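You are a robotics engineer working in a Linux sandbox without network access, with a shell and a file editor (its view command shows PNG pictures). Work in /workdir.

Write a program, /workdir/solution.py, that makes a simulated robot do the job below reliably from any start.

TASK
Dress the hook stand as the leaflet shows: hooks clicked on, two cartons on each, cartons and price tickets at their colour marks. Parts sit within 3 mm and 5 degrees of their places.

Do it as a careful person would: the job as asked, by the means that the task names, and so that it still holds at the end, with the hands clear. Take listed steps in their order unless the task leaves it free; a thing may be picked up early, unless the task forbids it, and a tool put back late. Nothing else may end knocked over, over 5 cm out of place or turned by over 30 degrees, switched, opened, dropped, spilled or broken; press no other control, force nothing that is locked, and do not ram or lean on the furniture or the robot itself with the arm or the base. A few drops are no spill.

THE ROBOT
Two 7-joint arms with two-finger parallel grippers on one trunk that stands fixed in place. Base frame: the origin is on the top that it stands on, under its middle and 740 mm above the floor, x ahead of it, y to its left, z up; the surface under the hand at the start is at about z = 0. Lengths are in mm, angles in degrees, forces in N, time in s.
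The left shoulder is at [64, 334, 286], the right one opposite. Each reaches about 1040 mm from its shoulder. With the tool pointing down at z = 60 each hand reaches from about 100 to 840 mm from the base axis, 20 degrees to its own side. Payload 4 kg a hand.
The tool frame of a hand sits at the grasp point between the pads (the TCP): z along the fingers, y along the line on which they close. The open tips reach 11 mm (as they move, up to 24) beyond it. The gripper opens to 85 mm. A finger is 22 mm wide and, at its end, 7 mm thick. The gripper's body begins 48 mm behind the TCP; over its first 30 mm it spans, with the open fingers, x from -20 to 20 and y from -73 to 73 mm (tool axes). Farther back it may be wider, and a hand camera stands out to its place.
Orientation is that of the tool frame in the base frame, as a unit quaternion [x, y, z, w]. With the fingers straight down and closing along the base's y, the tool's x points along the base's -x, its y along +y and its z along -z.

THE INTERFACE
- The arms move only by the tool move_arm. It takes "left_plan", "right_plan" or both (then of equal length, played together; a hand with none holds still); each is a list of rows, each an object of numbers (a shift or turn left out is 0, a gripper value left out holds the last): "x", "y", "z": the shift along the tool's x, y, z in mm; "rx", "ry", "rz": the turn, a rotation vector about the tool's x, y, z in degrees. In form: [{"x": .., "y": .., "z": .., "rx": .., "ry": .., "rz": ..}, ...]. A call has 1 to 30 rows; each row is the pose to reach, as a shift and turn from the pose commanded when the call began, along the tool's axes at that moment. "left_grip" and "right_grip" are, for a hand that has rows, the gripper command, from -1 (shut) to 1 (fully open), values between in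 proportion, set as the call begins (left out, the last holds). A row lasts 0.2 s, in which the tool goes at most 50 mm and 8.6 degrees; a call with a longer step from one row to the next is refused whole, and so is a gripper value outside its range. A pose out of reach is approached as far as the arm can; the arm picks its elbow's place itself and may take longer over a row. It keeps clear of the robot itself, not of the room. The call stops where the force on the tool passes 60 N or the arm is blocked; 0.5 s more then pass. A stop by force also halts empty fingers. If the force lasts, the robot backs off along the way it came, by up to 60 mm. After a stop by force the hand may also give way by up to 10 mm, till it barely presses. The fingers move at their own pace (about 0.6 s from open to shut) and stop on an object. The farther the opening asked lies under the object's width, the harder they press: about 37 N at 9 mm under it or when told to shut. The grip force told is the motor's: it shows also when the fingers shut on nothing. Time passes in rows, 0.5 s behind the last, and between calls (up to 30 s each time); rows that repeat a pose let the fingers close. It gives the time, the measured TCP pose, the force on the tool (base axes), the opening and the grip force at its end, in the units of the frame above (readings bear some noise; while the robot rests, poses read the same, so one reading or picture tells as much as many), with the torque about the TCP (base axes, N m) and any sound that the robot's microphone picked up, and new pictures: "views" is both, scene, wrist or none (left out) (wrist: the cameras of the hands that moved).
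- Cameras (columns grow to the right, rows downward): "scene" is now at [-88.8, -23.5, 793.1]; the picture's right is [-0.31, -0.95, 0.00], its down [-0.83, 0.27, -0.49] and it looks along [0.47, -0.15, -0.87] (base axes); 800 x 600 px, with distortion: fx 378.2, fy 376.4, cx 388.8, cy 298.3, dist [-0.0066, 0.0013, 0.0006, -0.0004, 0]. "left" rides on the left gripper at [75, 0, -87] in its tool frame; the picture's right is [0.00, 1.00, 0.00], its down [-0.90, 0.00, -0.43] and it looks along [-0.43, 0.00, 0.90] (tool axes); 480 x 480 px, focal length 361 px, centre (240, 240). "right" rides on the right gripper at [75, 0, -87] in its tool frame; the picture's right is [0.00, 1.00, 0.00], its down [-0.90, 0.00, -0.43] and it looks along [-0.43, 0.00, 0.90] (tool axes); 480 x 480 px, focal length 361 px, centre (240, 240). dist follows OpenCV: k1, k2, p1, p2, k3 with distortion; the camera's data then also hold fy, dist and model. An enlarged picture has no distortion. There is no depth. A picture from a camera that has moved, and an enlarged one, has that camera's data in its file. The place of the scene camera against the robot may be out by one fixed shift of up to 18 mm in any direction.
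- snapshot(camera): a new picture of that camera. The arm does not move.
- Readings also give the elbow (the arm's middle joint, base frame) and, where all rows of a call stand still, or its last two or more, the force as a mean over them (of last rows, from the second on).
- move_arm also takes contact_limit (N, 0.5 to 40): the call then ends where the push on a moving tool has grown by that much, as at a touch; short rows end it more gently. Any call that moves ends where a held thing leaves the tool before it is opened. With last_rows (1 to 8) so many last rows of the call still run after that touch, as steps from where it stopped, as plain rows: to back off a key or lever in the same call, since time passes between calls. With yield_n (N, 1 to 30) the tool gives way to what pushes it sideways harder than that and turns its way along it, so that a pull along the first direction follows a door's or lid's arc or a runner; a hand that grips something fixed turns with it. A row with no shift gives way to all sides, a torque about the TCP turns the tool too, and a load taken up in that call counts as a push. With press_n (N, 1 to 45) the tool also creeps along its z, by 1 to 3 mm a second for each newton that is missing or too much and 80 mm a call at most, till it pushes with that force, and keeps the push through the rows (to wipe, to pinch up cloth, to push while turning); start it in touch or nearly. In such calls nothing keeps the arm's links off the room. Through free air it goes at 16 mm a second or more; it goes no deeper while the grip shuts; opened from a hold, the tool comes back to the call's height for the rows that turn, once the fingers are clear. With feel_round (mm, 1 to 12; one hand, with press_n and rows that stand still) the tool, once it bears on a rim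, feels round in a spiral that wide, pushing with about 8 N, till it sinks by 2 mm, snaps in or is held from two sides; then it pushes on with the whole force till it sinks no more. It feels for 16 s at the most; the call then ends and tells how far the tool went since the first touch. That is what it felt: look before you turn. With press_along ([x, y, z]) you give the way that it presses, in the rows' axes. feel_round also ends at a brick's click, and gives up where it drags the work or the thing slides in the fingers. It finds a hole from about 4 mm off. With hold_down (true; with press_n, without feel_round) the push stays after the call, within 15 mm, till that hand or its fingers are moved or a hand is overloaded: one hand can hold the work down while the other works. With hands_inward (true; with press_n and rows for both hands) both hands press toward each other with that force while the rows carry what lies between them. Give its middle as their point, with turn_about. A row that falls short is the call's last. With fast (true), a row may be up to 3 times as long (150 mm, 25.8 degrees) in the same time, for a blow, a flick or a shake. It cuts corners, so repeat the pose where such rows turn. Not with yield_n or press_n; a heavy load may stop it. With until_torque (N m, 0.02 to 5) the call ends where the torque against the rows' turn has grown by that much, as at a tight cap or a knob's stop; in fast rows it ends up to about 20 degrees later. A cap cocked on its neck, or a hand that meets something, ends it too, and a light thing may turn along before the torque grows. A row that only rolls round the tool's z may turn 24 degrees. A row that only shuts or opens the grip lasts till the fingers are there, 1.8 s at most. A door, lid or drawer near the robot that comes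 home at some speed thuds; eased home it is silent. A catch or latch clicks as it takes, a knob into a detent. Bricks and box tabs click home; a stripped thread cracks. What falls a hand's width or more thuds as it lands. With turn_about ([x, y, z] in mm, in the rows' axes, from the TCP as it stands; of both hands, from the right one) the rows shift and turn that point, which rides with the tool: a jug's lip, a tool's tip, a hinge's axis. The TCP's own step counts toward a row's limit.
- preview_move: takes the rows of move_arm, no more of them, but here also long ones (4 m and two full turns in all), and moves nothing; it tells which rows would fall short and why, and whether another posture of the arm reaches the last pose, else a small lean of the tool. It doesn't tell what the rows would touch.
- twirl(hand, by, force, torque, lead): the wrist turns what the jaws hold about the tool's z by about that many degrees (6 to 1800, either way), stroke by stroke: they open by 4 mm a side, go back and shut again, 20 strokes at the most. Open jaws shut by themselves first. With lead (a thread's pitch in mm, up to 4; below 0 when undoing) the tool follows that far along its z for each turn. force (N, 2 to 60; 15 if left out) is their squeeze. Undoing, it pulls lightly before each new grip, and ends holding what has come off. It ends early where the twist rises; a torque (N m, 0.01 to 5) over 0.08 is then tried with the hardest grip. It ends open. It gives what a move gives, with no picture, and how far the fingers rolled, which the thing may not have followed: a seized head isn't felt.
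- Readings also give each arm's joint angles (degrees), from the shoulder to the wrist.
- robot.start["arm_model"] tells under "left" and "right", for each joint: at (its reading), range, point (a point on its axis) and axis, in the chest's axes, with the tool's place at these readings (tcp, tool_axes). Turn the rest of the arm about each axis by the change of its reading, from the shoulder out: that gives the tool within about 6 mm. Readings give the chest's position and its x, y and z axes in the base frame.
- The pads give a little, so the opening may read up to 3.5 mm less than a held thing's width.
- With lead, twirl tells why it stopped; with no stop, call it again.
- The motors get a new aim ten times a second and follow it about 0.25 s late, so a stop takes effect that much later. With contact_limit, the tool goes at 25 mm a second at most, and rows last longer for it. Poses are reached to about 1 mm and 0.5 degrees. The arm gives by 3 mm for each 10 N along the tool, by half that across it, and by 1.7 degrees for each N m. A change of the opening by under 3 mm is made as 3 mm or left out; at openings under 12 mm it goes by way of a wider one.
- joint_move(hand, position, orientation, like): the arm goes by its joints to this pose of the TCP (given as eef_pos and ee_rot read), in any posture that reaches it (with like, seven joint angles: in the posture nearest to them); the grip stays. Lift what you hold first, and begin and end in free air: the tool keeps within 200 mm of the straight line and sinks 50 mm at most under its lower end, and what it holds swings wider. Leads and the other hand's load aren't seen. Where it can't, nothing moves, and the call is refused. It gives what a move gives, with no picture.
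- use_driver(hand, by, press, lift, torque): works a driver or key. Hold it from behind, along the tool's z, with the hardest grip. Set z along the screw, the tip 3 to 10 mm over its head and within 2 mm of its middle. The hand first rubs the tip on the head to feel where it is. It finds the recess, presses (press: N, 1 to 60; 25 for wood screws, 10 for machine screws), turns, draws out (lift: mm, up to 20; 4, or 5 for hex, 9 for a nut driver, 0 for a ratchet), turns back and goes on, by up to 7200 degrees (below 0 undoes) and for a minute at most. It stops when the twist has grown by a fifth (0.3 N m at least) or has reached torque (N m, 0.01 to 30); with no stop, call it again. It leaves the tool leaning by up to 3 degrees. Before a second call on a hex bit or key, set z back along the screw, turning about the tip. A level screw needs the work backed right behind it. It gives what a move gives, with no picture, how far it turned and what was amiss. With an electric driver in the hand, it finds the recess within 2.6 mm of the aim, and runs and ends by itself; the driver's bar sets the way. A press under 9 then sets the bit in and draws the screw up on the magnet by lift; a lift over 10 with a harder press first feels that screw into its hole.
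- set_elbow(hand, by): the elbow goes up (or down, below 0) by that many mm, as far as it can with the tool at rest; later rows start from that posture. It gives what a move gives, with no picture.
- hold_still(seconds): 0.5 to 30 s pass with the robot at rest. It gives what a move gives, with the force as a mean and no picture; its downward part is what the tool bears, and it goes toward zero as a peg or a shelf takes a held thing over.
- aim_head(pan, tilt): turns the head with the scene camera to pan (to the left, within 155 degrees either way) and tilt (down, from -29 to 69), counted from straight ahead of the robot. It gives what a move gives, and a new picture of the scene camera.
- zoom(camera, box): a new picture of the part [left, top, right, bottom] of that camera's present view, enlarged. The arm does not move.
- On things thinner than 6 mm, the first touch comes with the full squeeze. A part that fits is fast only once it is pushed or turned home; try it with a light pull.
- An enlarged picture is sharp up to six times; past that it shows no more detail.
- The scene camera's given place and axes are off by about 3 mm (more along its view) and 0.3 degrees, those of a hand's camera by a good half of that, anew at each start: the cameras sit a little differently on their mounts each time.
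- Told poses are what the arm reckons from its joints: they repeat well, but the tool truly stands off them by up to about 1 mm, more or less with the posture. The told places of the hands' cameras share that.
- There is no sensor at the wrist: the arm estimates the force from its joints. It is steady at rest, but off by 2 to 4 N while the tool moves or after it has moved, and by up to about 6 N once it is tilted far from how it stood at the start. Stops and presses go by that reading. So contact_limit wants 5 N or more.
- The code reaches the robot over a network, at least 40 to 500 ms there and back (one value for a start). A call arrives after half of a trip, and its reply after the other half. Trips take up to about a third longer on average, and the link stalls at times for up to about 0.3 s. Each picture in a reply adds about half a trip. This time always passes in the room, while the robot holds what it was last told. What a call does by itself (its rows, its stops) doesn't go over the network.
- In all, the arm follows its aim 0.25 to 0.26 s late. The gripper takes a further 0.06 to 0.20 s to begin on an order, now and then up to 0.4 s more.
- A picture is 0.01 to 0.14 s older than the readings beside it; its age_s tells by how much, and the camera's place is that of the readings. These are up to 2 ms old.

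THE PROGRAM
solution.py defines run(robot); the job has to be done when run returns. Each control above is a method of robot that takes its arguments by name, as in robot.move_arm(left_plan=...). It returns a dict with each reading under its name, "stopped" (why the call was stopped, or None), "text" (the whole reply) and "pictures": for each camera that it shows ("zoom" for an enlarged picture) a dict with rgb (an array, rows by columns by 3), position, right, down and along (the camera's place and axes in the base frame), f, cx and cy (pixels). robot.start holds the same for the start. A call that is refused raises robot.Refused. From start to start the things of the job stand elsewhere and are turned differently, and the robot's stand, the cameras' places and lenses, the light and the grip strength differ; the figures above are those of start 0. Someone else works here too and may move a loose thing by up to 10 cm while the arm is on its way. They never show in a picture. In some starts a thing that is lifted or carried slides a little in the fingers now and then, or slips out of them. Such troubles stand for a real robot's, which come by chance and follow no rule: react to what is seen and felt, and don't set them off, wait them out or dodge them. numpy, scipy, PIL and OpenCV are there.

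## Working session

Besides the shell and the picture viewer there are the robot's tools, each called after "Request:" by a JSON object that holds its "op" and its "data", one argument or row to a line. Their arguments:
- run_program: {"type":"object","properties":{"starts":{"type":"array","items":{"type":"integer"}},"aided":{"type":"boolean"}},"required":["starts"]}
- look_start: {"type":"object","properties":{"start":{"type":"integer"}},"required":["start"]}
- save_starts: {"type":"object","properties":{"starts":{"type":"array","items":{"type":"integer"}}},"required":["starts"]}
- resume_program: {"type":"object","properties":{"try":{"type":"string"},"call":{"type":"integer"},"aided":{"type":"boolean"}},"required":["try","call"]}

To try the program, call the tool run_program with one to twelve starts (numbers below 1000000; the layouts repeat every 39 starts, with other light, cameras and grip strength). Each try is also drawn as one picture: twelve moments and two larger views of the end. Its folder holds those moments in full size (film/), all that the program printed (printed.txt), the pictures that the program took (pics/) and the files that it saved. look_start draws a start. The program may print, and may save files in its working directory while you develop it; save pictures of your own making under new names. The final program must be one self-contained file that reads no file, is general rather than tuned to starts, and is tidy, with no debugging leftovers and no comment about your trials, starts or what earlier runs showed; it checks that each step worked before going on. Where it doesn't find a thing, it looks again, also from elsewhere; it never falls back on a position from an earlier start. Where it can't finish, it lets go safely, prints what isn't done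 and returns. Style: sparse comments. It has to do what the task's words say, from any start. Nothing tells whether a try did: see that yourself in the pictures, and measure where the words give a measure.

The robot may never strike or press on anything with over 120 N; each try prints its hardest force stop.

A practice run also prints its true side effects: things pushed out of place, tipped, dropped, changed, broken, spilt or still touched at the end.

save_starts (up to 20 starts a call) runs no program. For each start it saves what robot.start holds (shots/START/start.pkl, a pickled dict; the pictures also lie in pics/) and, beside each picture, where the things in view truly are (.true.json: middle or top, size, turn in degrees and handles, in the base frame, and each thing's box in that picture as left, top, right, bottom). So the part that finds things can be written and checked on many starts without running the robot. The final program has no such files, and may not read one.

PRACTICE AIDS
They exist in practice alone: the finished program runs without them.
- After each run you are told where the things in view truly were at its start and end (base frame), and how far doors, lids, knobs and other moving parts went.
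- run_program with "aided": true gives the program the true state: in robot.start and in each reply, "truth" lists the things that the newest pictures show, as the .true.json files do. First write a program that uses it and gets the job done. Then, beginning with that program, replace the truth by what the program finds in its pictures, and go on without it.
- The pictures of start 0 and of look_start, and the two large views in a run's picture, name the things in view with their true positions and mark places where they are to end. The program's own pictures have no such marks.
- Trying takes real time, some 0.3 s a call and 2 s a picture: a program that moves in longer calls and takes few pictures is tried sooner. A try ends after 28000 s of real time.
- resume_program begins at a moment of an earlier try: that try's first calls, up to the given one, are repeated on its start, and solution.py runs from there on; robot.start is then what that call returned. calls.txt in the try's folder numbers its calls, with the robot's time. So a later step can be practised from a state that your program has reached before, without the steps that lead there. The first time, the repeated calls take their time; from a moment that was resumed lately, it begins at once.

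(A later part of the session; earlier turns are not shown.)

```bash
cd /workdir && sed -n 400,800p src/f_work.py; cat dev/trace.py
```

```text
            sides = math.degrees(math.atan2(*(top @ CAMERA - X)[1::-1, 3])) + np.array([0, 40, -40, 90, -90, 180])
            poses = sorted(self.viewpoints(part.middle, 330, sides, (25, 40, 10, 55)), key=shown, reverse=True)
            if not self.go_to_any(poses[:4]):
                raise Trouble("there is no place to look from")
        self.notice()
        if part.X is None:
            raise Trouble("the part has gone")
        result = world.measure(part, part.X, [arm.view], 3.0)
        note("  part", six(result.X), np.round(result[1:], 2), round(part.shape.differs(X, result.X), 1))
        if not is_likely(result, part.shape):
            part.forget()
            raise Trouble("the part is not as it seemed")
        part.X = result.X
        return min((part.X @ twin for twin in part.shape.twins), key=lambda Y: apart(X, Y)[1])

    def reach_for(self, plan):
        """Look at the part once more and go down to its hold; tells its pose."""
        arm, part, hold, X, descent = self.arm, plan.part, plan.hold, plan.X, plan.descent
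        for _ in range(3):
            before, X = X, self.confirm(part, X, descent.way[-1], descent.opening)
            shift, planner = part.shape.differs(before, X), self.planner(part)
            descent = planner.taking(part.shape, X, hold) if hold.width else planner.pressing(X, hold)
            if descent.ease < 0.3:
                raise Trouble("there is no room for the hand")
            if shift < 10:
                break
        else:
            raise Trouble("the part doesn't stay in its place")
        tool, *way, top = descent.way
        if max(apart(arm.tool, top)) > 15:
            self.travel(top, descent.opening)
        elif abs(descent.opening - arm.gap) > 3 or shift > 3:
            arm.go(top, opening=descent.opening)
        self.trail = [top]
        for M in way[::-1] + [tool] * (hold.width > 0):
            first = between(arm.aim, M, min(1.0, 25 / max(apart(arm.aim, M)[0], 1)))
            if arm.go(first, M, touch=8) and apart(arm.tool, M)[0] > 2:
                part.forget()
                raise Trouble("the hand met something")
            self.trail.append(M)
        return X

    def take(self, plan):
        arm, part, hold = self.arm, plan.part, plan.hold
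        self.reach_for(plan)
        tool, opening = self.trail.pop(), arm.gap
        arm.fingers(hold.width - CARTON_SQUEEZE if part.shape is CARTON else 0.0)
        if part.shape is TICKET and arm.gap > hold.width + 0.4:
            arm.fingers(arm.gap + 6)
            arm.fingers(0.0)
        note("  gap", arm.gap, arm.read("finger_force"), np.round(apart(arm.tool, tool), 1))
        if not arm.holding() or abs(arm.gap - hold.width) > 4:
            arm.fingers(opening)
            part.forget()
            raise Trouble("the grip missed")
        self.load, self.in_hand, self.glimpse, part.on_stand, part.job = part, inv(hold.tool), None, None, None

    def drag(self, plan):
        arm, part, hold = self.arm, plan.part, plan.hold
        X = self.reach_for(plan)
        goal = plan.spot @ inv(plan.X) @ X
        if not arm.go(raised(X @ hold.tool, 2), raised(X @ hold.tool, -5), touch=6) or (arm.tool - X @ hold.tool)[2, 3] > 4:
            part.forget()
            raise Trouble("the finger tips did not come to bear on the part")
        start = raised(arm.aim, -1.0)
        note("  bear", six(inv(X @ hold.tool) @ arm.tool), arm.read("force"))
        arm.go(start, line(start, goal @ inv(X) @ start, 5, 3), step=5)
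        note("  drawn", arm.read("force"))
        part.X, part.on_stand, part.spread = goal, None, LEANING
        self.trail = (self.planner(part).pressing(goal, hold).way or [None, *self.trail[::-1]])[:0:-1]
        self.retrace()
        part.forget()

    def unhang(self, plan):
        arm, job, x = self.arm, self.job_at(plan.part), plan.part.on_stand[0, 3]
        self.take(plan)
        arm.go(arm.aim, look=True)
        self.sight_load(SLIDES[:1])
        self.trail = [self.planner().gate(job, inv(self.in_hand))]
        if arm.go(self.bring(raised(hanging(x, job.goal[1, 3]), 3.5)), self.bring(job.near), touch=6):
            self.trail = []
            part = self.let_go(job)
            self.withdraw(45, 35)
            self.examine(part, job)
            raise Trouble("the carton won't come off")
        self.retrace()
        self.put_aside(job)

    def lift(self):
        arm = self.arm
        if arm.go(between(arm.aim, self.trail[-1], min(1.0, 14 / apart(arm.aim, self.trail[-1])[0])), touch=14):
            arm.fingers(arm.gap + 10)
            self.load = None
            raise Trouble("the part is stuck")
        self.trail[0] = raised(self.trail[0], max(0.0, LAYER + 30 - lowest(self.trail[0], self.balls())))
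        arm.go(*self.trail[::-1], step=30, look=True)
        self.trail = []
        self.sight_load()

    def lies_as_before(self):
        """Whether the print on the part in the hand is where the camera saw it last."""
        if self.arm.gap < 1.2:
            raise Trouble("the part has left the fingers")
        if self.glimpse is None or self.load.shape is HOOK:
            return False
        return same_print(self.glimpse[0], self.arm.view, self.load.shape.drawn.at(self.glimpse[1])[0])

    def sight_load(self, slides=SLIDES):
        """Measure how the part lies in the fingers."""
        arm, part, view, still = self.arm, self.load, self.arm.view, self.lies_as_before()
        tool, squeeze = view.camera @ inv(arm.mount), np.eye(4)
        pads, before, alike = tool @ pose(z=tip_reach(arm.gap) - 6), tool @ self.in_hand, self.world.alike(part)
        closing = np.abs(self.in_hand[1, :3]).argmax()
        spread, reach = np.array([4, 4, 4, *[3 if part.shape is TICKET and closing else 0.7] * 3]), 4.0
        spread[[closing, closing + 3]] = 1.5, 6
        if still:
            spread, reach = np.minimum(spread, 0.3), 2.0
        if part.shape is CARTON:
            squeeze[closing, closing] = min(1.0, arm.gap / (2 * CARTON.solid.halves[0, closing]))
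        fits = []
        for sink, pitch in slides[:1] if still else slides:
            X = raised(pads @ pose(pitch=pitch) @ inv(pads) @ before, -sink)
            fits.append(fit(part.shape, part.paint, X @ squeeze, [view], spread, reach, frame(pads[:3, 3], X[:3, :3]), alike=alike))
            if fits[-1].support > 0.85 and fits[-1].fill > 0.5 and fits[-1].seen > 45:
                break
        best = max(fits, key=lambda result: merit(result) + 0.08 * (result is fits[0]) - 5 / (result.seen + 1))
        X = best.X @ inv(squeeze)
        note("  load", still, six(inv(before) @ X), np.round(best[1:], 2), len(fits))
        if not is_likely(best, part.shape):
            self.glimpse = None
            raise Trouble("the part can't be made out in the hand")
        part.X, self.in_hand, self.glimpse = X, inv(tool) @ X, (view, X)

    def hold(self):
        return Hold(inv(self.in_hand), round(self.arm.gap), 0.0)

    def bring(self, on_stand):
        return self.world.stand @ on_stand @ inv(self.in_hand)

    def check_hold(self, job):
        if self.planner().fitting(job, self.hold()) < 1:
            raise Trouble("the part can't be fitted as it is held")

    def approach(self, job):
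        """Bring the part before its place, and line it up by the camera."""
        self.travel(self.planner().gate(job, inv(self.in_hand)))
        self.sight_load()
        if not self.sight_stand(7.0):
            self.find_stand_again()
            raise Trouble("the stand has been moved")
        self.notice()
        self.check_hold(job)
        self.work(self.bring(job.near), step=25, look=True)
        self.line_up(job.near)

    def line_up(self, on_stand):
        """Close to the stand: see that the part hasn't slid, and correct its pose."""
        for _ in range(4):
            if self.load.shape is HOOK:
                self.sight_load()
            elif not self.lies_as_before():
                raise Trouble("the part has slid")
            self.load.X = self.arm.tool @ self.in_hand
            if not self.sight_stand():
                raise Trouble("the stand is not where it was")
            error = self.load.shape.differs(self.load.X, self.world.stand @ on_stand)
            note("  line up", six(inv(self.world.stand @ on_stand) @ self.load.X), round(error, 1))
            if error < 2.5:
                return
            if self.arm.go(self.bring(on_stand), touch=6, look=True):
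                raise Trouble("the part met something")
        raise Trouble("the part won't line up")

    def let_go(self, job):
        part = self.load
        self.arm.fingers(self.arm.gap + RELEASE[part.shape] + (part.shape is CARTON))
        part.X, part.on_stand = self.world.stand @ job.goal, job.goal
        self.load, self.trail = None, []
        return part

    def clip_on(self, job, nudge):
        arm, shift = self.arm, pose(0.6 * nudge)
        if self.work(self.bring(raised(job.near @ shift, -2)), self.bring(raised(job.goal @ shift, HOOK_LET_GO)), touch=7):
            raise Trouble("the hook caught on the rail")
        part = self.let_go(job)
        arm.go(raised(arm.aim, 45), step=15)
        self.press_home(part, job)

    def press_home(self, part, job):
        """Push the clip down with shut fingers until it clicks."""
        arm, world = self.arm, self.world
        arm.go(raised(world.stand @ job.goal @ PRESSER, 25), opening=0, look=True)
        self.examine(part, job)
        if part.X is None or HOOK.differs(part.on_stand, job.goal) > 9:
            raise Trouble("the hook doesn't sit on the rail")
        presser, arm.heard = world.stand @ job.goal @ PRESSER, ""
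        for force in (24, 34):
            self.work(raised(presser, 6), raised(presser, -force / 2), touch=force)
            note("  press", six(inv(presser) @ arm.tool), arm.read("force"), arm.heard)
            self.retrace()
            self.presses[job.name] += HOOK.differs(part.on_stand, job.goal) < 2.5
            if "snap" in arm.heard or self.presses[job.name] > 3:
                part.job, part.on_stand, part.X = job, job.goal, world.stand @ job.goal
                return arm.go(raised(presser, 50), opening=60)
        raise Trouble("the hook did not click")

    def hang(self, job, nudge):
        shift = pose(z=nudge)
        if self.work(self.bring(job.near @ shift @ pose(-2)), self.bring(self.threaded(job) @ shift), touch=6, look=True):
            raise Trouble("the carton caught on the hook")
        self.settle(job)

    @staticmethod
    def threaded(job):
        """Let go, a carton swings forward a little, as it bears on the sloping wire."""
        return job.goal @ pose(-SWING, 0, 3.5)

    def settle(self, job):
        arm, threaded = self.arm, self.threaded(job)
        self.line_up(threaded)
        arm.go(self.bring(threaded), self.bring(raised(threaded, -3.7)), step=2)
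        part = self.let_go(job)
        self.withdraw(45, 35)
        self.accept(part, job)

    def slot_in(self, job, nudge):
        """Lower the ticket; where it meets the slot's rim, try a little farther back and forward."""
        arm = self.arm
        self.trail.append(arm.aim)
        for shift in (-0.8, -1.6, 0.0, -2.4, 0.8):
            goal = job.goal @ pose(shift, yaw=2 * nudge)
            arm.go(self.bring(raised(goal, 13)), self.bring(raised(goal, -0.5)), touch=10)
            height = (inv(self.world.stand @ job.goal) @ arm.tool @ self.in_hand)[2, 3]
            note("  slot", shift, round(height, 1), arm.read("force"))
            if height < 3:
                break
            arm.go(raised(arm.aim, 5))
        else:
            raise Trouble("the ticket caught on its slot")
        part = self.let_go(job)
        self.withdraw(30, 70)
        self.accept(part, job)

    def withdraw(self, back, up):
        clear = self.arm.aim @ pose(z=-back)
        self.trail = [raised(clear, up), clear]
        self.arm.go(clear, raised(clear, up), step=15, look=True)
        self.trail = []

    def set_down(self, spot):
        arm, part = self.arm, self.load
        self.travel(hover(spot @ inv(self.in_hand), self.balls(), 30))
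        self.sight_load()
        self.notice()
        tool = spot @ inv(self.in_hand)
        if self.planner().taking(part.shape, raised(spot, 8), self.hold(), extras=(14,)).ease < 1:
            raise Trouble("there is no room to set the part down")
        self.work(raised(tool, arm.aim[2, 3] - tool[2, 3] - 15), raised(tool, 15), step=20)
        arm.go(raised(tool, -0.3), touch=6)
        self.release(spot)

    def release(self, X):
        arm, part = self.arm, self.load
        arm.fingers(min(arm.gap + 14, FULL_GAP))
        part.X, part.spread, self.load = X, RESTING, None
        arm.go(raised(arm.aim, 35), step=10)
        arm.go(self.trail[0], look=True)
        self.trail = []
        self.notice()

    def put_aside(self, job):
        """Set the held part down on a free place: properly if it can be made out, else by touch."""
        part = self.load
        spots = self.planner().free_spots(self.arm.tool[:3, 3])
        ways = [functools.partial(self.park, spots, onward, rest) for onward in (job, None) for rest in part.shape.rests]
        for way in ways + [functools.partial(self.lay_down, cell) for cell in spots[:4]]:
            try:
                way()
            except Trouble as trouble:
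                note("aside", trouble)
                self.back_out(job)
            if not self.load:
                return
        raise Trouble("there is nowhere to set the part down")

    def park(self, spots, job, rest):
        job = job if job and job.shape is self.load.shape else None
        spot = self.planner().parking(self.load, self.hold(), rest, spots, job)
        if spot is not None:
            self.set_down(spot)

    def lay_down(self, cell):
        arm, part = self.arm, self.load
        self.travel(moved(arm.tool, cell + (0, 0, 220) - arm.tool[:3, 3]))
        self.work(raised(arm.aim, -lowest(arm.aim, hand_balls(arm.gap))), touch=6)
        self.release(arm.tool @ self.in_hand)
        part.forget()

    def examine(self, part, job, views=None):
        """Measure a part at or near its place on the stand; if it isn't there, it counts as lost."""
        world, y = self.world, job.goal[1, 3]
        part.X = world.stand @ job.goal
        if views is None:
            self.sight_stand()
        starts = {HOOK: [job.goal @ pose(0, 0, z, pitch=pitch) for z in (8, 14, 20) for pitch in (0, 15)],
                  CARTON: [hanging(x, y) for x in range(14, int(HOOK_TIP), 6)],
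                  TICKET: [job.goal @ pose(0, 0, z, roll=roll) for z in (0, 4, 9) for roll in (0, 8, -8)]}[part.shape]
        taken = [other.X for other in world.known([part]) if other.on_stand is not None and other.shape is part.shape]
        fits = []
        for start, spread in [(job.goal, SETTLED[part.shape]), *((start, LOOSE) for start in starts)]:
            fits.append(world.measure(part, world.stand @ start, views or [self.arm.view], 3.5, spread))
            if any(part.shape.differs(other, fits[-1].X) < 19 for other in taken):
                fits.pop()
            elif fits[-1].support > 0.8 and fits[-1].fill > 0.5:
                break
        best = max(fits, key=lambda result: merit(result) + 0.08 * (result is fits[0]), default=Fit(None, 0.0, 0, 0.0))
        note("  examine", job.name, None if best.X is None else six(inv(world.stand @ job.goal) @ best.X), np.round(best[1:], 2), len(fits))
        if not is_likely(best, part.shape) or best is not fits[0] and best.support < 0.65 or not world.can_be(part.shape, best.X):
            part.forget()
        else:
            part.X, part.on_stand, part.spread = best.X, inv(world.stand) @ best.X, LOOSE

    def accept(self, part, job, views=None):
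        """Count the job as done if the part sits right; one picture alone is trusted less than several."""
        self.examine(part, job, views)
        part.job = None
        if part.X is not None:
            distance, angle = apart(part.on_stand, job.goal, part.shape.middle)
            note("  off", np.round(carry(part.on_stand, part.shape.middle) - carry(job.goal, part.shape.middle), 1), round(angle, 1))
            if max(distance / 2.3, angle / 4) < (1 if views else 2):
                part.job = job

    def inspect(self):
        """Measure the cartons and tickets from several sides; those that don't sit right are to be done again."""
        world, views, self.shaken = self.world, [], False
        for y, side, slant in ((-100, -25, 50), (0, 0, 20), (100, 25, 50)):
            S = world.stand
            with contextlib.suppress(Trouble):
                views.append(self.view_of(carry(S, (60, y, 90)), 370, heading(S) + np.array([side, 0]), (slant, 35, 20)))
                if not self.sight_stand(5.0):
                    self.find_stand_again()
                    views = [self.arm.view]
                self.notice()
        for part in world.parts:
            if views and part.job and part.shape is not HOOK:
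                self.accept(part, part.job, views)


def run(robot):
    try:
        dresser = Dresser(robot)
    except (Trouble, robot.Refused) as trouble:
        print(f"Nothing is done: {trouble}.")
        return
    try:
        dresser.dress()
    except Trouble as trouble:
        print(f"Stopped: {trouble}.")
    finally:
        dresser.stand_clear()
    undone = [job.name for job in dresser.left()] if dresser.jobs else ["all of it"]
    print(f"Not done: {', '.join(undone)}." if undone else "The stand is dressed.")


# ---- development only: record and trace
import pickle as _pickle, time as _time, traceback as _tb
_run = run
class _Tap:
    def __init__(s, robot):
        s.r, s.Refused, s.start, s.log, s.n = robot, robot.Refused, robot.start, [], 0
        s.keep('start', {}, robot.start)
    def keep(s, name, args, reply):
        r = dict(reply)
        if r.get('pictures'):
            r['pictures'] = {k: dict(p, rgb=cv2.imencode('.png', np.ascontiguousarray(p['rgb']))[1]) for k, p in r['pictures'].items()}
        with open('replies.pkl', 'ab') as f: _pickle.dump((name, args, r), f)
    def __getattr__(s, name):
        def call(**args):
            try:
                reply = getattr(s.r, name)(**args)
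            except s.Refused as e:
                s.keep(name, args, {'refused': str(e)}); note('REFUSED', name, str(e)[:200]); raise
            s.n += 1; _T['n'] = s.n; _T['clock'] = reply.get('clock', _T['clock'])
            s.keep(name, args, reply)
            h = [l for l in reply.get('text', '').split('\n') if l.startswith('heard')]
            if reply.get('stopped') or h: note('  !', (reply.get('stopped') or '')[:150], h)
            return reply
        return call
_T = dict(n=0, clock=0)
def note(*a):
    with open('trace.txt', 'a') as f: print(f"[{_T['n']:3d} {_T['clock']:6.1f}]", *a, file=f)
import warnings as _w; _w.simplefilter('ignore'); np.set_printoptions(suppress=True, linewidth=200)
def six(X):
    return np.round([*X[:3, 3], *Rotation.from_matrix(X[:3, :3]).as_euler('ZYX', degrees=True)], 1).tolist()
def run(robot):
    t = _time.process_time()
    try:
        _run(_Tap(robot))
    except Exception:
        note(_tb.format_exc()); print(_tb.format_exc())
    print('calls', _T['n'], 'clock', _T['clock'], 'cpu', round(_time.process_time() - t))
```

```bash
cd /workdir && cat dev/sum.py && python3 dev/sum.py 020_start3 020_start4 | cut -c1-220 | head -150
```

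```text
"""sum.py PREFIX: troubles per run"""
import sys,glob,re
for d in sorted((d for a in sys.argv[1:] for d in glob.glob(f'/workdir/runs/{a}*')),key=lambda d:[int(x) for x in re.findall(r'\d+',d)]):
    L=open(d+'/trace.txt').read().splitlines(); job=''; print('##',d.split('/')[-1],L[-1][:12])
    for l in L:
        if '=====' in l: job=l.split('===== ')[1]
        elif re.search(r'HARNESS|TROUBLE|trouble|made out|aside|lost|REFUSED|Error|seek stand|pop|crack|stopped in row.*left the tool',l) and not re.search('(TROUBLE|trouble) (stopped in|the held thing left)',l): print('  ',job[:14],'|',re.sub(r'HARNESS drop (\w+) \[.*?\] stand',r'DROP \1',re.sub(r'stopped in row.*left the tool.*','NATURAL DROP',l))[:130])
        elif 'slot' in l and 'slot -0.8' not in l: print('  ',job,'|',l[:100])
        elif '  off ' in l:
            v=[float(x) for x in re.findall(r'-?\d+\.\d*',l.split('off')[1])]
            if sum(x*x for x in v[:3])**.5>2 or v[3]>3.5: print('  ',job,'|',l[:100])
        elif '  load ' in l:
            v=eval(re.search(r'load \w+ (\[.*?\])',l).group(1))
            if max(map(abs,v))>3.5: print('  ',job,'|',l[:120])
        elif re.search(r'plan (shift|drag|unhang|press)|  bear|  drawn',l): print('  ',job,'|',l[:150])
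## 020_start3 [734 2146.8]
   hook at the re | [ 16   69.0] DROP metal [0.9, -129.8, 198.9, 0.0, -0.0, -0.2]
   hook at the red mark | [ 21   75.4] plan press metal [304.2, -427.9, 151.7, 0.5, -0.6, -0.2] None None None None
   hook at the blue mark | [ 40  108.6] plan shift metal [426.5, -555.4, 0.3, 13.9, 4.9, 0.4] 2.0 [90.0, 0.0, 180.0] (36.3, 2) [269.2, -820.1, 0.6, 0.1, 5.0, 0.0]
   hook at the yellow mark | [ 66  161.4] plan drag metal [90.8, -485.4, 0.2, -6.5, 4.8, 0.2] -43.1 [19.9, 40.6, 177.5] (6.0, 2) [105.6, -430.4, 0.2, -6.5, 4.8, 0.2]
   hook at the yellow mark | [ 68  173.0]   bear [-0.9, 0.7, -0.1, 0.0, -0.0, -0.3] [-2.2  3.3  4.1]
   hook at the yellow mark | [ 69  176.4]   drawn [-1.8  1.3  0.6]
   hook at the ye | [ 76  204.4]   made out 284 metal [91.0, -481.7, 0.3, -7.9, 4.7, -0.2]
   hook at the yellow mark | [ 76  204.4] plan drag metal [91.0, -481.7, 0.3, -7.9, 4.7, -0.2] -44.1 [-20.2, 40.7, -177.4] (6.0, 2) [125.5, -414.2, 0.3, -32.9, 4.7, -0.2]
   hook at the yellow mark | [ 78  219.6]   bear [0.4, -0.5, -1.0, 0.0, -0.0, -0.4] [-0.7  0.6  0.8]
   hook at the yellow mark | [ 79  222.2]   drawn [-3.1  0.8  1.6]
   hook at the ye | [ 84  236.2]   made out 284 metal [113.8, -472.1, 0.5, 8.2, 4.5, 1.0]
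   hook at the yellow mark | [ 84  236.2] plan drag metal [113.8, -472.1, 0.5, 8.2, 4.5, 1.0] -53.3 [19.5, 41.2, 176.5] (6.0, 2) [113.8, -447.1, 0.5, 8.2, 4.5, 1.0]
   hook at the yellow mark | [ 86  249.5]   bear [-2.1, -0.7, 0.5, -0.2, 0.1, 0.3] [-2.5  0.1  4.2]
   hook at the yellow mark | [ 87  251.5]   drawn [-3.3 -1.4  4.6]
   hook at the ye | [100  299.3]   made out 284 metal [117.8, -449.3, 0.9, 7.1, 5.7, 0.2]
   back red carto | [120  341.8] DROP red [81.6, 159.8, 199.2, 11.6, -1.3, -0.1]
   back red carto | [128  363.1]   made out 372 red [434.4, -160.5, 32.6, 14.9, -71.4, -177.6]
   back blue cart | [158  436.2] DROP blue [92.8, -344.9, 201.3, 83.3, -5.8, -3.5]
   back blue cart | [185  514.9] DROP blue [11.4, 369.2, 173.9, 16.9, 0.2, 0.0]
   back blue cart | [206  567.8]   made out 372 blue [324.1, 54.8, 10.0, -126.9, -89.1, -31.7]
   back blue carton | [206  567.8] plan shift blue [324.1, 54.8, 10.0, -126.9, -89.1, -31.7] -3.9 [-180.0, -52.0, -180.0] (76, 2) [300.0, 20.0, 0.0, 4.0, 0.0, 0.0]
   front red carton | [250  709.5] plan shift red [434.4, -160.5, 32.6, 14.9, -71.4, -177.6] -8.0 [-0.0, -72.0, 0.0] (76, 2) [344.9, 23.1, 11.0, 4.0, -90.0, 0.0]
   front red carton | [262  736.2] plan shift red [344.9, 23.1, 11.0, 4.0, -90.0, 0.0] 2.0 [-180.0, -52.0, -180.0] (76, 2) [300.0, 20.0, 0.0, 4.0, 0.0, 0.0]
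   front blue car | [312  869.8] TROUBLE the part can't be found
   front blue car | [327  927.6] TROUBLE the part can't be found
   front blue car | [351 1010.9] TROUBLE the part can't be found
   front blue car | [366 1069.9] HARNESS skip front blue carton
   front blue car | [366 1069.9] TROUBLE the part can't be found
   green ticket | [381 1106.2] plan shift green [222.6, -154.0, 8.0, 166.7, -0.6, -0.4] 2.0 [-90.0, 8.0, 180.0] (25, 2) [300.0, 20.0, 0.0, 4.0, 0.0, 0.0]
   green ticket | [398 1147.5] DROP green [6.9, 325.1, 42.7, 0.3, 0.6, 0.2]
   green ticket | [407 1171.4]   made out 176 green [296.9, 24.6, -0.6, -175.4, -0.6, 0.1]
   green ticket | [413 1191.5] DROP green [74.8, -18.3, 198.7, 30.2, -6.9, 2.0]
   yellow ticket | [429 1224.9] plan shift yellow [188.1, -146.1, 7.4, 166.7, 0.1, -0.5] 2.0 [-90.0, 8.0, 180.0] (25, 2) [300.0, 20.0, 0.0, 4.0, 0.0, 0.0]
   yellow ticket | [445 1265.2] DROP yellow [6.0, 323.4, 12.4, -0.3, 0.5, -0.3]
   yellow ticket | [454 1290.3]   made out 176 yellow [301.0, 20.9, -1.0, -176.0, -0.5, 0.3]
   yellow ticket | [464 1318.2]   slot -1.6 -0.8 [-0.6  1.9  0.9]
   green ticket | [469 1334.0]   made out 176 green [343.7, -224.2, 12.6, -97.6, -88.2, 106.7]
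   green ticket | [469 1334.0] plan drag green [343.7, -224.2, 12.6, -97.6, -88.2, 106.7] -50.0 [-164.9, 32.1, 23.9] (6.0, 4) [371.4, -205.4, 12.6, -122.6, -88.2, 106.7
   green ticket | [473 1364.8]   bear [-1.1, 1.0, -1.8, -0.2, 0.2, -0.1] [-0.2  1.9  1.8]
   green ticket | [474 1367.0]   drawn [-2.   1.8  1.8]
   green ticket | [478 1377.4]   !  ['heard: pop']
   green ticket | [482 1389.6]   made out 176 green [363.6, -208.9, 13.1, 175.0, -88.3, -179.5]
   green ticket | [482 1389.6] plan shift green [363.6, -208.9, 13.1, 175.0, -88.3, -179.5] -17.8 [180.0, 40.0, -0.0] (72, 4) [357.7, 13.2, 1.5, -21.0, -90.0, 0.0]
   green ticket | [489 1409.2]   load False [-0.2, 0.5, 1.7, 0.5, -11.7, 0.0] [ 0.93 28.    0.83] 78
   green ticket | [490 1412.4] DROP green [194.2, 158.1, 134.9, -155.1, -62.7, -178.5]
   green ticket | [496 1423.4]   off [-7.3  0.4 -0.4] 1.2
   green ticket | [496 1423.4]   off [-6.2  0.4 -0. ] 1.7
   green ticket | [496 1423.4]   off [-4.6  0.3 -0.5] 0.8
   green ticket | [496 1423.4]   off [-3.9  0.3  0.1] 1.5
   green ticket | [496 1423.4]   off [-6.8  1.3 -0.2] 1.1
   green ticket | [496 1423.4]   off [-13.   -0.1   0.3] 0.5
   green ticket | [496 1423.4]   off [-10.7   0.2  -1.2] 2.5
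   back green carton | [496 1423.4] plan unhang green [366.7, -344.1, 70.1, 4.9, -0.8, -0.2] 20.0 [0.0, 27.5, 180.0] (70, 2) None
   back green carton | [508 1450.4] plan shift green [339.9, -346.9, 67.9, 5.3, -1.3, -0.1] -21.4 [0.0, 12.0, 180.0] (76, 2) [300.0, 20.0, 0.0, 4.2, 0.0, 0.0]
   back green car | [509 1482.8] TROUBLE there is no room for the hand
   back yellow carton | [510 1484.5] plan unhang yellow [351.7, -173.7, 69.2, 4.2, -2.5, 0.1] 24.0 [0.0, 20.0, 180.0] (76, 2) None
   back yellow carton | [517 1498.9]   load False [12.6, 0.0, 0.8, 0.0, -13.0, 0.0] [  0.99 120.     0.98] 1
   back yellow ca | [523 1508.6] TROUBLE the part is not as it seemed
   back red carton | [524 1510.3] plan unhang red [372.6, -430.6, 70.0, 3.4, -0.9, 0.2] 24.0 [0.0, 20.0, 180.0] (76, 2) None
   back yellow ca | [584 1667.8]   made out 372 yellow [375.9, -169.1, 71.4, 7.5, -1.2, -0.7]
   back yellow ca | [588 1680.1]   ! stopped in row 1 (right hand): the force on the tool changed by as much as was asked; the commanded pose now lies
   back yellow ca | [589 1681.0] TROUBLE the part is stuck
   back yellow ca | [595 1690.3]   ! stopped in row 1 (right hand): the force on the tool changed by as much as was asked; the commanded pose now lies
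   back yellow ca | [596 1691.4] TROUBLE the part is stuck
   back yellow ca | [602 1700.6]   ! stopped in row 1 (right hand): the force on the tool changed by as much as was asked; the commanded pose now lies
   back yellow ca | [603 1701.7] HARNESS skip back yellow carton
   back yellow ca | [603 1701.7] TROUBLE the part is stuck
   front red cart | [614 1726.1] DROP red [-29.3, -399.9, 200.1, -0.9, 0.1, -0.2]
   front red cart | [636 1778.2]   made out 372 red [323.2, -722.3, 26.1, -171.2, -0.1, -89.9]
   front red cart | [636 1778.2] TROUBLE there is no way to take the part
   front red cart | [641 1801.4]   made out 372 red [323.4, -722.6, 26.5, -171.0, -0.8, -89.9]
   front red cart | [641 1801.4] TROUBLE there is no way to take the part
   front red cart | [647 1822.4]   made out 372 red [323.1, -722.6, 26.2, -170.9, -0.7, -89.8]
   front red cart | [647 1822.4] TROUBLE there is no way to take the part
   front red cart | [652 1843.2]   made out 372 red [323.1, -722.5, 26.1, -171.0, -0.7, -89.9]
   front red cart | [652 1843.2] HARNESS skip front red carton
   front red cart | [652 1843.2] TROUBLE there is no way to take the part
   front red carton | [657 1860.0]   off [-1.3 -1.3 -0.4] 4.7
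   green ticket | [674 1930.0] TROUBLE the part can't be found
   green ticket | [702 2023.9] TROUBLE the part can't be found
   green ticket | [712 2069.1] TROUBLE the part can't be found
   green ticket | [728 2132.3] HARNESS skip green ticket
   green ticket | [728 2132.3] TROUBLE the part can't be found
## 020_start4 [944 3460.3]
    | [  0    0.0] REFUSED joint_move it found no way there; nothing moved
    | [ 11   56.7]   made out 284 metal [294.7, -519.0, -0.4, -16.1, 4.6, -1.5]
   hook at the re | [ 21  101.4] DROP metal [140.8, -268.5, 133.9, -16.8, 4.8, -0.8]
   hook at the re | [ 34  144.6]   made out 284 metal [318.2, -504.1, 15.0, -61.6, 4.9, -89.7]
   hook at the gr | [ 53  185.0] DROP metal [-100.9, -262.2, 43.4, -8.0, 5.1, -0.3]
   hook at the gr | [ 73  254.2]   made out 284 metal [83.4, -509.5, 0.1, -9.6, 5.3, -0.9]
   hook at the bl | [ 93  302.2] DROP metal [119.9, -227.8, 230.0, -6.4, 4.4, -2.9]
   hook at the bl | [101  322.3]   made out 284 metal [265.2, -525.7, 14.6, 16.4, 3.6, -87.1]
   hook at the blue mark | [101  322.3] plan shift metal [324.2, -499.9, 15.0, -67.1, 4.2, -92.6] -5.0 [90.0, -52.0, 180.0] (36.3, 2) [40.3, -803.6, 0.6, 50.2, 5.0, 0.0]
   hook at the yellow mark | [130  390.3] plan shift metal [265.7, -526.0, 15.0, 16.3, 3.4, -89.6] -8.0 [-90.0, -84.0, 0.0] (36.3, 2) [89.9, -729.9, 15.5, -179.8, 4.0, -90.0]
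   hook at the ye | [136  405.1] DROP metal [110.2, -278.4, 147.4, 17.0, 3.9, -86.9]
   hook at the ye | [143  421.0]   made out 284 metal [273.0, -559.0, -0.2, 1.9, 5.1, 0.3]
   hook at the ye | [149  433.8]   ! NATURAL DROP
   hook at the ye | [155  453.7]   made out 284 metal [270.4, -553.2, 0.6, -2.6, 6.0, -0.7]
   hook at the ye | [161  470.1] DROP metal [133.3, -43.6, 199.4, -5.8, -2.5, -1.2]
   hook at the ye | [215  694.1] TROUBLE the part can't be found
   hook at the ye | [231  765.1] TROUBLE the part can't be found
   hook at the ye | [243  812.8] TROUBLE the part can't be found
   hook at the ye | [258  875.7]   made out 284 metal [310.9, -235.9, 0.4, -19.3, 5.8, -0.5]
   back red carto | [276  912.5] DROP red [43.3, 472.3, 14.6, 32.1, -0.4, 0.3]
   back red carto | [285  938.0]   made out 372 red [195.6, 221.6, -0.2, 34.1, -0.6, 0.4]
   back red carto | [291  954.0] DROP red [92.0, 82.3, 201.5, 29.2, -1.2, -0.2]
   back blue cart | [311  997.5] DROP blue [149.4, -540.0, 133.1, 48.5, 0.6, 0.2]
   back blue cart | [323 1045.3]   made out 372 blue [311.3, -771.9, -0.5, 47.0, -0.1, 0.1]
   back blue cart | [330 1066.1] trouble the part has slid
   back blue carton | [333 1071.2]   load False [-0.4, -0.1, -5.1, 0.0, 0.5, -0.1] [  0.87 119.     0.93] 2
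   back yellow ca | [345 1098.3] DROP yellow [110.1, 172.4, 199.4, -4.9, -1.7, -0.2]
   back yellow ca | [356 1124.3]   made out 372 yellow [260.7, -92.6, 22.3, 6.4, -89.5, -16.8]
   back yellow carton | [356 1124.3] plan shift yellow [260.7, -92.6, 22.3, 6.4, -89.5, -16.8] -9.6 [180.0, 48.0, -0.0] (76, 4) [460.9, -118.8, 11.0, -24.7, -90.0, 0.0]
   back yellow ca | [364 1148.8] TROUBLE the part can't be made out in the hand
   back yellow carton | [366 1152.5]   load False [0.1, 0.3, 1.6, 0.4, -22.0, 0.0] [ 0.83 46.    1.  ] 78
   back yellow ca | [366 1152.5]   lost blue [140.2, 14.3, -0.8, 109.2, 0.6, 0.2] [ 0.   36.   -0.75]
   back yellow ca | [366 1152.5] aside there is no room to set the part down
   back red carto | [400 1280.8] DROP red [101.7, -130.0, 198.7, 0.1, 0.2, -0.2]
   back red carto | [411 1306.5]   made out 372 red [251.5, -377.2, 11.5, 175.5, -0.0, -0.0]
   front red cart | [459 1458.6] TROUBLE the part can't be found
   front red cart | [472 1524.5] TROUBLE the part can't be found
   front blue car | [494 1590.7] TROUBLE the part can't be found
   front blue car | [513 1669.7] TROUBLE the part can't be found
   front yellow c | [532 1745.5] TROUBLE the part can't be found
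   front yellow c | [544 1801.9] TROUBLE the part can't be found
   front red cart | [553 1844.9] TROUBLE the part can't be found
   front red cart | [564 1916.1] HARNESS skip front red carton
   front red cart | [564 1916.1] TROUBLE the part can't be found
   front blue car | [576 1972.9] TROUBLE the part can't be found
   front blue car | [591 2049.1] HARNESS skip front blue carton
   front blue car | [591 2049.1] TROUBLE the part can't be found
   front yellow c | [602 2099.3] TROUBLE the part can't be found
   front yellow c | [618 2178.0] HARNESS skip front yellow carton
   front yellow c | [618 2178.0] TROUBLE the part can't be found
   red ticket | [622 2189.2] plan shift red [-8.7, -114.0, 7.8, 161.2, -0.5, -0.5] -4.8 [90.0, -4.0, 180.0] (25, 2) [180.0, 60.0, 0.0, 0.2, 0.0, 0.0]
   red ticket | [628 2208.4]   load False [-0.8, 4.7, -18.7, -0.1, 0.0, 4.5] [ 0.93 44.    0.98] 18
   red ticket | [629 2214.4]   load False [0.1, -3.8, 3.9, 0.1, 0.1, 0.5] [ 0.93 56.    1.  ] 1
   red ticket | [640 2237.8] DROP red [119.4, -129.1, 196.3, 0.9, 0.5, -0.5]
   red ticket | [651 2264.9]   made out 176 red [344.5, -379.1, 0.3, 84.2, -89.4, -73.1]
   red ticket | [651 2264.9] plan shift red [344.5, -379.1, 0.3, 84.2, -89.4, -73.1] -16.1 [180.0, 75.0, -0.0] (72, 2) [472.2, -445.4, 1.5, 50.1, -90.0, 0.0]
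   red ticket | [656 2279.6]   ! NATURAL DROP
   green ticket | [665 2305.2]   lost yellow [44.7, -120.6, 7.9, 177.2, 0.8, -0.6] [ 0.27 81.    0.79]
   blue ticket | [675 2330.4] plan shift blue [-41.1, -103.4, 8.0, 161.0, 0.1, -0.3] -1.6 [90.0, -4.0, 180.0] (25, 2) [180.0, 60.0, 0.0, 0.2, 0.0, 0.0]
   blue ticket | [683 2352.3] DROP blue [-126.3, 118.4, 202.0, 123.7, 0.4, -0.6]
   blue ticket | [699 2411.3]   made out 372 blue [139.0, 15.5, -0.7, 108.8, -0.7, 0.4]
   blue ticket | [716 2486.9] TROUBLE the part can't be found
   yellow ticket | [728 2542.5] TROUBLE the part can't be found
   yellow ticket | [743 2615.5] TROUBLE the part can't be found
   red ticket | [749 2637.7]   made out 176 red [344.5, -396.5, 1.1, 174.2, -88.3, 177.6]
```

```bash
cd /workdir && ls runs/020_start3 && awk -F'[][ ]+' '$2>=464 && $2<=530' runs/020_start3/trace.txt | cut -c1-230; cat /tmp/j.py
```

```text
calls.txt
film
film.png
pics
printed.txt
replies.pkl
solution.py
trace.txt
[464 1318.2]   slot -1.6 -0.8 [-0.6  1.9  0.9]
[466 1321.7] stand [315.8, -305.4, 0.1, 4.0, 0.0, 0.0] [  0.96 329.     0.96] 0 4.0
[466 1321.7]   examine yellow ticket [-0.2, -0.3, -1.0, -0.3, 0.2, 0.1] [ 1.   56.    0.95] 1
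[466 1321.7]   off [-0.2 -0.3 -1. ] 0.4
[466 1321.7] ===== green ticket
[467 1323.3] travel 1 [507.8, -229.9, 154.5, 0.1, 34.6, -179.8] [1.5 0.1] [ 19.  55.  24.  59. -20. 104.   3.] sag 55
[467 1323.3] study green [ 340. -228.   24.] 1414
[468 1329.1] travel 1 [223.8, -159.4, 200.6, 149.8, 19.7, 179.6] [2.1 0.4] [ 58.   1. -14. 132.  25.  53.  63.] sag 6
[468 1329.1] study green [ 327. -227.   17.] 793
[469 1334.0] travel 1 [334.6, -224.2, 237.8, 30.1, -15.3, -179.9] [1.8 0.3] [ 31.  -8.  12. 130.  -2.  43.  13.] sag 18
[469 1334.0] study green [ 326. -227.   17.] 786
[469 1334.0]   try 176 0.77 [305.8, -229.6, 13.6, 178.7, -89.7, 10.4] [306.1, -230.2, 12.4, -93.2, -88.2, -77.8] [  0.95 203.     0.75]
[469 1334.0]   try 176 0.77 [343.2, -223.3, 13.5, -70.5, 89.7, 99.4] [343.7, -224.2, 12.6, 82.4, 88.2, -106.7] [  0.96 202.     0.75]
[469 1334.0]   try 176 0.42 [327.3, -206.7, 17.7, 9.9, 79.7, 86.6] [328.4, -202.4, 17.1, 21.5, 80.3, 105.9] [  0.47 255.     0.61]
[469 1334.0]   try 176 0.42 [335.0, -243.2, 17.9, -166.3, -79.3, 86.3] [332.2, -240.1, 15.3, -158.5, -80.3, 74.0] [  0.47 255.     0.61]
[469 1334.0]   try 176 0.34 [332.8, -244.2, 22.4, -171.8, -68.0, 87.1] [330.4, -240.5, 23.8, -171.9, -63.3, 88.5] [  0.42 194.     0.62]
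[469 1334.0]   made out 176 green [343.7, -224.2, 12.6, -97.6, -88.2, 106.7]
[469 1334.0] plan drag green [343.7, -224.2, 12.6, -97.6, -88.2, 106.7] -50.0 [-164.9, 32.1, 23.9] (6.0, 4) [371.4, -205.4, 12.6, -122.6, -88.2, 106.7]
[470 1355.9] travel 2 [422.8, -247.2, 144.0, -11.5, 55.0, 179.9] [1.1 0.4] [ 12.  59.  20.  68. -22. 111.  -1.] sag 53
[470 1355.9]   part [342.3, -222.7, 11.9, -54.2, -89.9, 62.8] [ 0.76 46.    0.74] 2.5
[473 1364.8]   ! stopped in row 3 (right hand): the force on the tool changed by as much as was asked; the commanded pose now lies on the row's line, as far along as t []
[473 1364.8]   bear [-1.1, 1.0, -1.8, -0.2, 0.2, -0.1] [-0.2  1.9  1.8]
[474 1367.0]   drawn [-2.   1.8  1.8]
[478 1377.4]   !  ['heard: pop']
[478 1377.4] travel 2 [325.0, -164.6, 408.0, 114.7, -15.6, -179.9] [1.5 0.1] [ 22.  -0.   6.  90. -15.  92.  98.] sag 6
[478 1377.4] sweep [ 340. -200.   20.] 14
[479 1379.2] travel 1 [341.7, -221.6, 241.2, 119.9, -15.7, -179.9] [0.4 0.2] [ 18.   8.  14. 114. -18.  67. 124.] sag 6
[479 1379.2] study green [ 341. -221.   56.] 1093
[480 1384.7] travel 1 [492.7, -308.5, 192.8, -29.9, 34.4, -180.0] [0.9 0. ] [ 14.  51.  44.  70. -35. 106.  -1.] sag 112
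[481 1386.4] study green [ 348. -223.   21.] 573
[482 1389.6] travel 1 [498.5, -133.7, 156.2, 30.2, 34.3, -180.0] [1.8 0.2] [ 29.  58.   9.  51.  -3. 106.   9.] sag 15
[482 1389.6] study green [ 354. -207.   21.] 1336
[482 1389.6]   try 176 0.81 [326.3, -205.3, 13.7, 12.8, 88.5, 18.7] [325.7, -206.0, 12.0, -5.0, 88.3, -0.5] [  0.65 218.     0.74]
[482 1389.6]   try 176 0.8 [364.2, -210.1, 15.7, 168.3, -86.5, -175.2] [363.6, -208.9, 13.2, 173.8, -88.1, -178.2] [  0.63 218.     0.74]
[482 1389.6]   try 176 0.75 [353.7, -189.0, 18.8, -9.6, 77.6, 89.0] [357.2, -190.7, 22.3, 11.4, 73.3, 116.8] [  0.37 219.     0.65]
[482 1389.6]   try 176 0.74 [347.9, -225.5, 17.9, 176.8, -79.3, 86.7] [349.8, -222.1, 23.2, 121.5, -69.5, 150.4] [  0.26 194.     0.65]
[482 1389.6]   try 176 0.71 [354.0, -225.1, 20.5, 173.0, -76.5, 103.6] [349.9, -226.2, 19.7, 146.1, -70.2, 134.7] [  0.4  171.     0.66]
[482 1389.6]   made out 176 green [363.6, -208.9, 13.1, 175.0, -88.3, -179.5]
[482 1389.6] plan shift green [363.6, -208.9, 13.1, 175.0, -88.3, -179.5] -17.8 [180.0, 40.0, -0.0] (72, 4) [357.7, 13.2, 1.5, -21.0, -90.0, 0.0]
[483 1395.7] travel 1 [433.7, -214.9, 147.7, -4.6, 48.5, -179.9] [1.5 0.3] [ 15.  56.  13.  67. -17. 106.  -5.] sag 30
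[483 1395.7]   part [363.2, -208.8, 12.7, -138.8, -89.1, 134.3] [ 0.89 81.    0.77] 0.8
[487 1406.1]   gap 50.0 41.9 [2.6 0.5]
[489 1409.2]   load False [-0.2, 0.5, 1.7, 0.5, -11.7, 0.0] [ 0.93 28.    0.83] 78
[490 1412.4] HARNESS drop green [498.6, -134.3, 135.1, -151.1, -62.7, -178.5] stand [194.2, 158.1, 134.9, -155.1, -62.7, -178.5]
[491 1413.8]   !  ['heard: thud, thud, thud']
[492 1415.3] TROUBLE the held thing left the tool
[493 1416.9] dropped [ 460. -100.    0.]
[494 1419.5] travel 1 [497.2, -445.5, 317.9, -20.9, 9.6, -179.6] [2.1 0.4] [ -2.  28.  24.  70. -11.  94.   4.] sag 41
[494 1419.5] stand [314.4, -305.8, 0.3, 4.2, 0.0, 0.0] [  0.95 798.     0.98] 0 56.0
[495 1421.5] travel 1 [434.1, -296.6, 344.1, 4.1, -5.6, 179.9] [0.4 0. ] [17.  5. 13. 95. -1. 75.  0.] sag 2
[495 1421.5] stand [314.1, -306.0, 0.2, 4.2, 0.0, 0.0] [  0.96 792.     0.97] 0 56.0
[496 1423.4] travel 1 [475.9, -141.0, 319.3, 29.0, 9.5, 179.8] [1.2 0.1] [29. 28.  7. 69. -2. 93.  7.] sag 6
[496 1423.4] stand [314.7, -306.0, 0.1, 4.2, 0.0, -0.0] [  0.91 804.     0.97] 0 56.0
[496 1423.4]   examine front red carton [-6.6, 0.5, -0.4, -0.7, -0.9, 0.2] [  0.9  181.     0.88] 2
[496 1423.4]   off [-7.3  0.4 -0.4] 1.2
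[496 1423.4]   examine back green carton [-5.1, 0.4, 0.0, 1.1, -1.3, -0.1] [  0.81 264.     0.98] 1
[496 1423.4]   off [-6.2  0.4 -0. ] 1.7
[496 1423.4]   examine back yellow carton [-4.7, 0.2, -0.5, -0.8, 0.1, -0.0] [  0.84 165.     0.89] 1
[496 1423.4]   off [-4.6  0.3 -0.5] 0.8
[496 1423.4]   examine back red carton [-2.8, 0.3, 0.1, 0.3, -1.4, 0.0] [  0.93 145.     0.94] 1
[496 1423.4]   off [-3.9  0.3  0.1] 1.5
[496 1423.4]   examine front green carton [-6.2, 1.2, -0.2, 0.8, -0.8, -0.2] [  0.86 176.     0.85] 3
[496 1423.4]   off [-6.8  1.3 -0.2] 1.1
[496 1423.4]   examine back blue carton [-12.9, 0.1, 0.3, -0.4, -0.2, 0.2] [  0.77 345.     0.89] 13
[496 1423.4]   off [-13.   -0.1   0.3] 0.5
[496 1423.4]   examine front yellow carton [-8.7, 0.3, -1.2, 0.0, -2.5, 0.1] [  0.91 180.     0.82] 2
[496 1423.4]   off [-10.7   0.2  -1.2] 2.5
[496 1423.4]   examine red ticket [0.1, 0.2, -1.6, -0.5, -1.2, 0.8] [  0.86 133.     0.5 ] 1
[496 1423.4]   off [-0.3 -0.1 -1.6] 1.5
[496 1423.4]   examine blue ticket [-0.5, 0.3, -1.5, -0.0, 0.0, -0.3] [  0.7  105.     0.78] 10
[496 1423.4]   off [-0.5  0.4 -1.5] 0.3
[496 1423.4]   examine yellow ticket [-0.5, -0.2, -1.6, 0.0, 0.4, 0.1] [  0.87 118.     0.41] 8
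[496 1423.4]   off [-0.4 -0.3 -1.6] 0.4
[496 1423.4] ===== back green carton
[496 1423.4] plan unhang green [366.7, -344.1, 70.1, 4.9, -0.8, -0.2] 20.0 [0.0, 27.5, 180.0] (70, 2) None
[497 1430.3] travel 1 [370.6, -343.6, 187.1, 5.3, 26.8, -179.9] [0.5 0.4] [ 11.  29.  16. 100.  -3.  79.  12.] sag 32
[497 1430.3]   part [366.4, -343.5, 69.1, 4.9, -1.0, 0.0] [ 0.92 97.    0.79] 1.3
[499 1434.4]   gap 53.2 16.6 [1.4 0.3]
[500 1435.3]   load False [-0.3, 0.8, -0.3, 0.2, 0.3, 0.2] [  0.81 107.     0.81] 1
[503 1443.2] travel 1 [383.7, -619.9, 200.1, 3.5, 27.5, 179.5] [1.2 0.5] [-19.  39.  21.  79.   5.  85.  40.] sag 50
[503 1443.2]   load True [-0.0, -0.0, -0.1, 0.0, 0.0, -0.0] [  0.97 123.     0.81] 1
[508 1450.4] plan shift green [339.9, -346.9, 67.9, 5.3, -1.3, -0.1] -21.4 [0.0, 12.0, 180.0] (76, 2) [300.0, 20.0, 0.0, 4.2, 0.0, 0.0]
[509 1482.8] travel 1 [341.4, -347.0, 187.3, 5.5, 10.4, -179.9] [1.1 0.4] [  8.  13.  12. 117.  -1.  60.  11.] sag 12
[509 1482.8]   part [338.7, -346.6, 66.4, 5.1, -1.3, 0.1] [  0.89 133.     0.71] 2.0
[509 1482.8] TROUBLE there is no room for the hand
[510 1484.5] ===== back yellow carton
[510 1484.5] plan unhang yellow [351.7, -173.7, 69.2, 4.2, -2.5, 0.1] 24.0 [0.0, 20.0, 180.0] (76, 2) None
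[511 1486.3] travel 1 [352.6, -172.8, 187.0, 4.2, 17.7, -179.9] [0.9 0.2] [ 27.  24.   6. 104.  -8.  70. -13.] sag 7
[511 1486.3]   part [351.8, -173.7, 68.9, 3.9, -2.7, -0.0] [ 0.92 97.    0.81] 0.4
[513 1490.3]   gap 53.6 19.0 [1.7 0.3]
[514 1491.3]   load False [-1.0, 0.5, -0.3, 0.1, 0.2, -0.2] [ 0.85 89.    0.93] 1
[517 1498.9] travel 1 [303.6, 20.5, 199.0, 4.1, 19.8, -179.9] [1.8 0. ] [ 46.  32.   1.  87. -14.  77. -36.] sag 4
[517 1498.9]   load False [12.6, 0.0, 0.8, 0.0, -13.0, 0.0] [  0.99 120.     0.98] 1
[522 1506.2] plan fit yellow [327.8, -175.4, 67.4, 3.4, 0.1, -0.0] 19.3 [0.0, 20.0, 180.0] (64, 2) None
[523 1508.6] travel 1 [331.7, -175.8, 186.0, 3.2, 19.9, 179.9] [0.9 0.3] [ 26.  23.   4. 106.  -8.  71. -14.] sag 3
[523 1508.6]   part [323.2, -174.3, 67.6, 3.3, 2.3, -1.1] [  0.09 136.     0.18] 4.9
[523 1508.6] TROUBLE the part is not as it seemed
[524 1510.3] ===== back red carton
[524 1510.3] plan unhang red [372.6, -430.6, 70.0, 3.4, -0.9, 0.2] 24.0 [0.0, 20.0, 180.0] (76, 2) None
[525 1512.5] travel 1 [375.9, -430.4, 186.5, 3.5, 19.2, -179.8] [1.5 0. ] [ -2.  25.  16. 102.  -0.  71.  21.] sag 30
[525 1512.5]   part [372.5, -430.0, 68.9, 3.6, -1.1, 0.1] [ 0.99 97.    0.8 ] 1.4
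[527 1516.6]   gap 53.2 16.9 [0.3 0.4]
[528 1517.6]   load False [-0.3, 1.6, 0.2, 0.1, -0.3, 1.0] [ 0.78 91.    0.92] 1
import sys; sys.path.insert(0,'/workdir/dev')
from lib import *
L=replies(sys.argv[1]); t=0; a,b=int(sys.argv[2]),int(sys.argv[3])
for name,args,r in L[1:]:
    t+='refused' not in r
    if a<=t<=b:
        if 'refused' in r: print(t,name,'refused',np.round(args.get('position',0)),np.round(args.get('like',0))); continue
        print(t,name,len(args.get('right_plan',[])),np.round(r['right_eef_pos']),np.round(r['right_joint angles']),np.round(r['right_elbow']),np.round(r['right_force']),(r['stopped'] or '')[:60])
```

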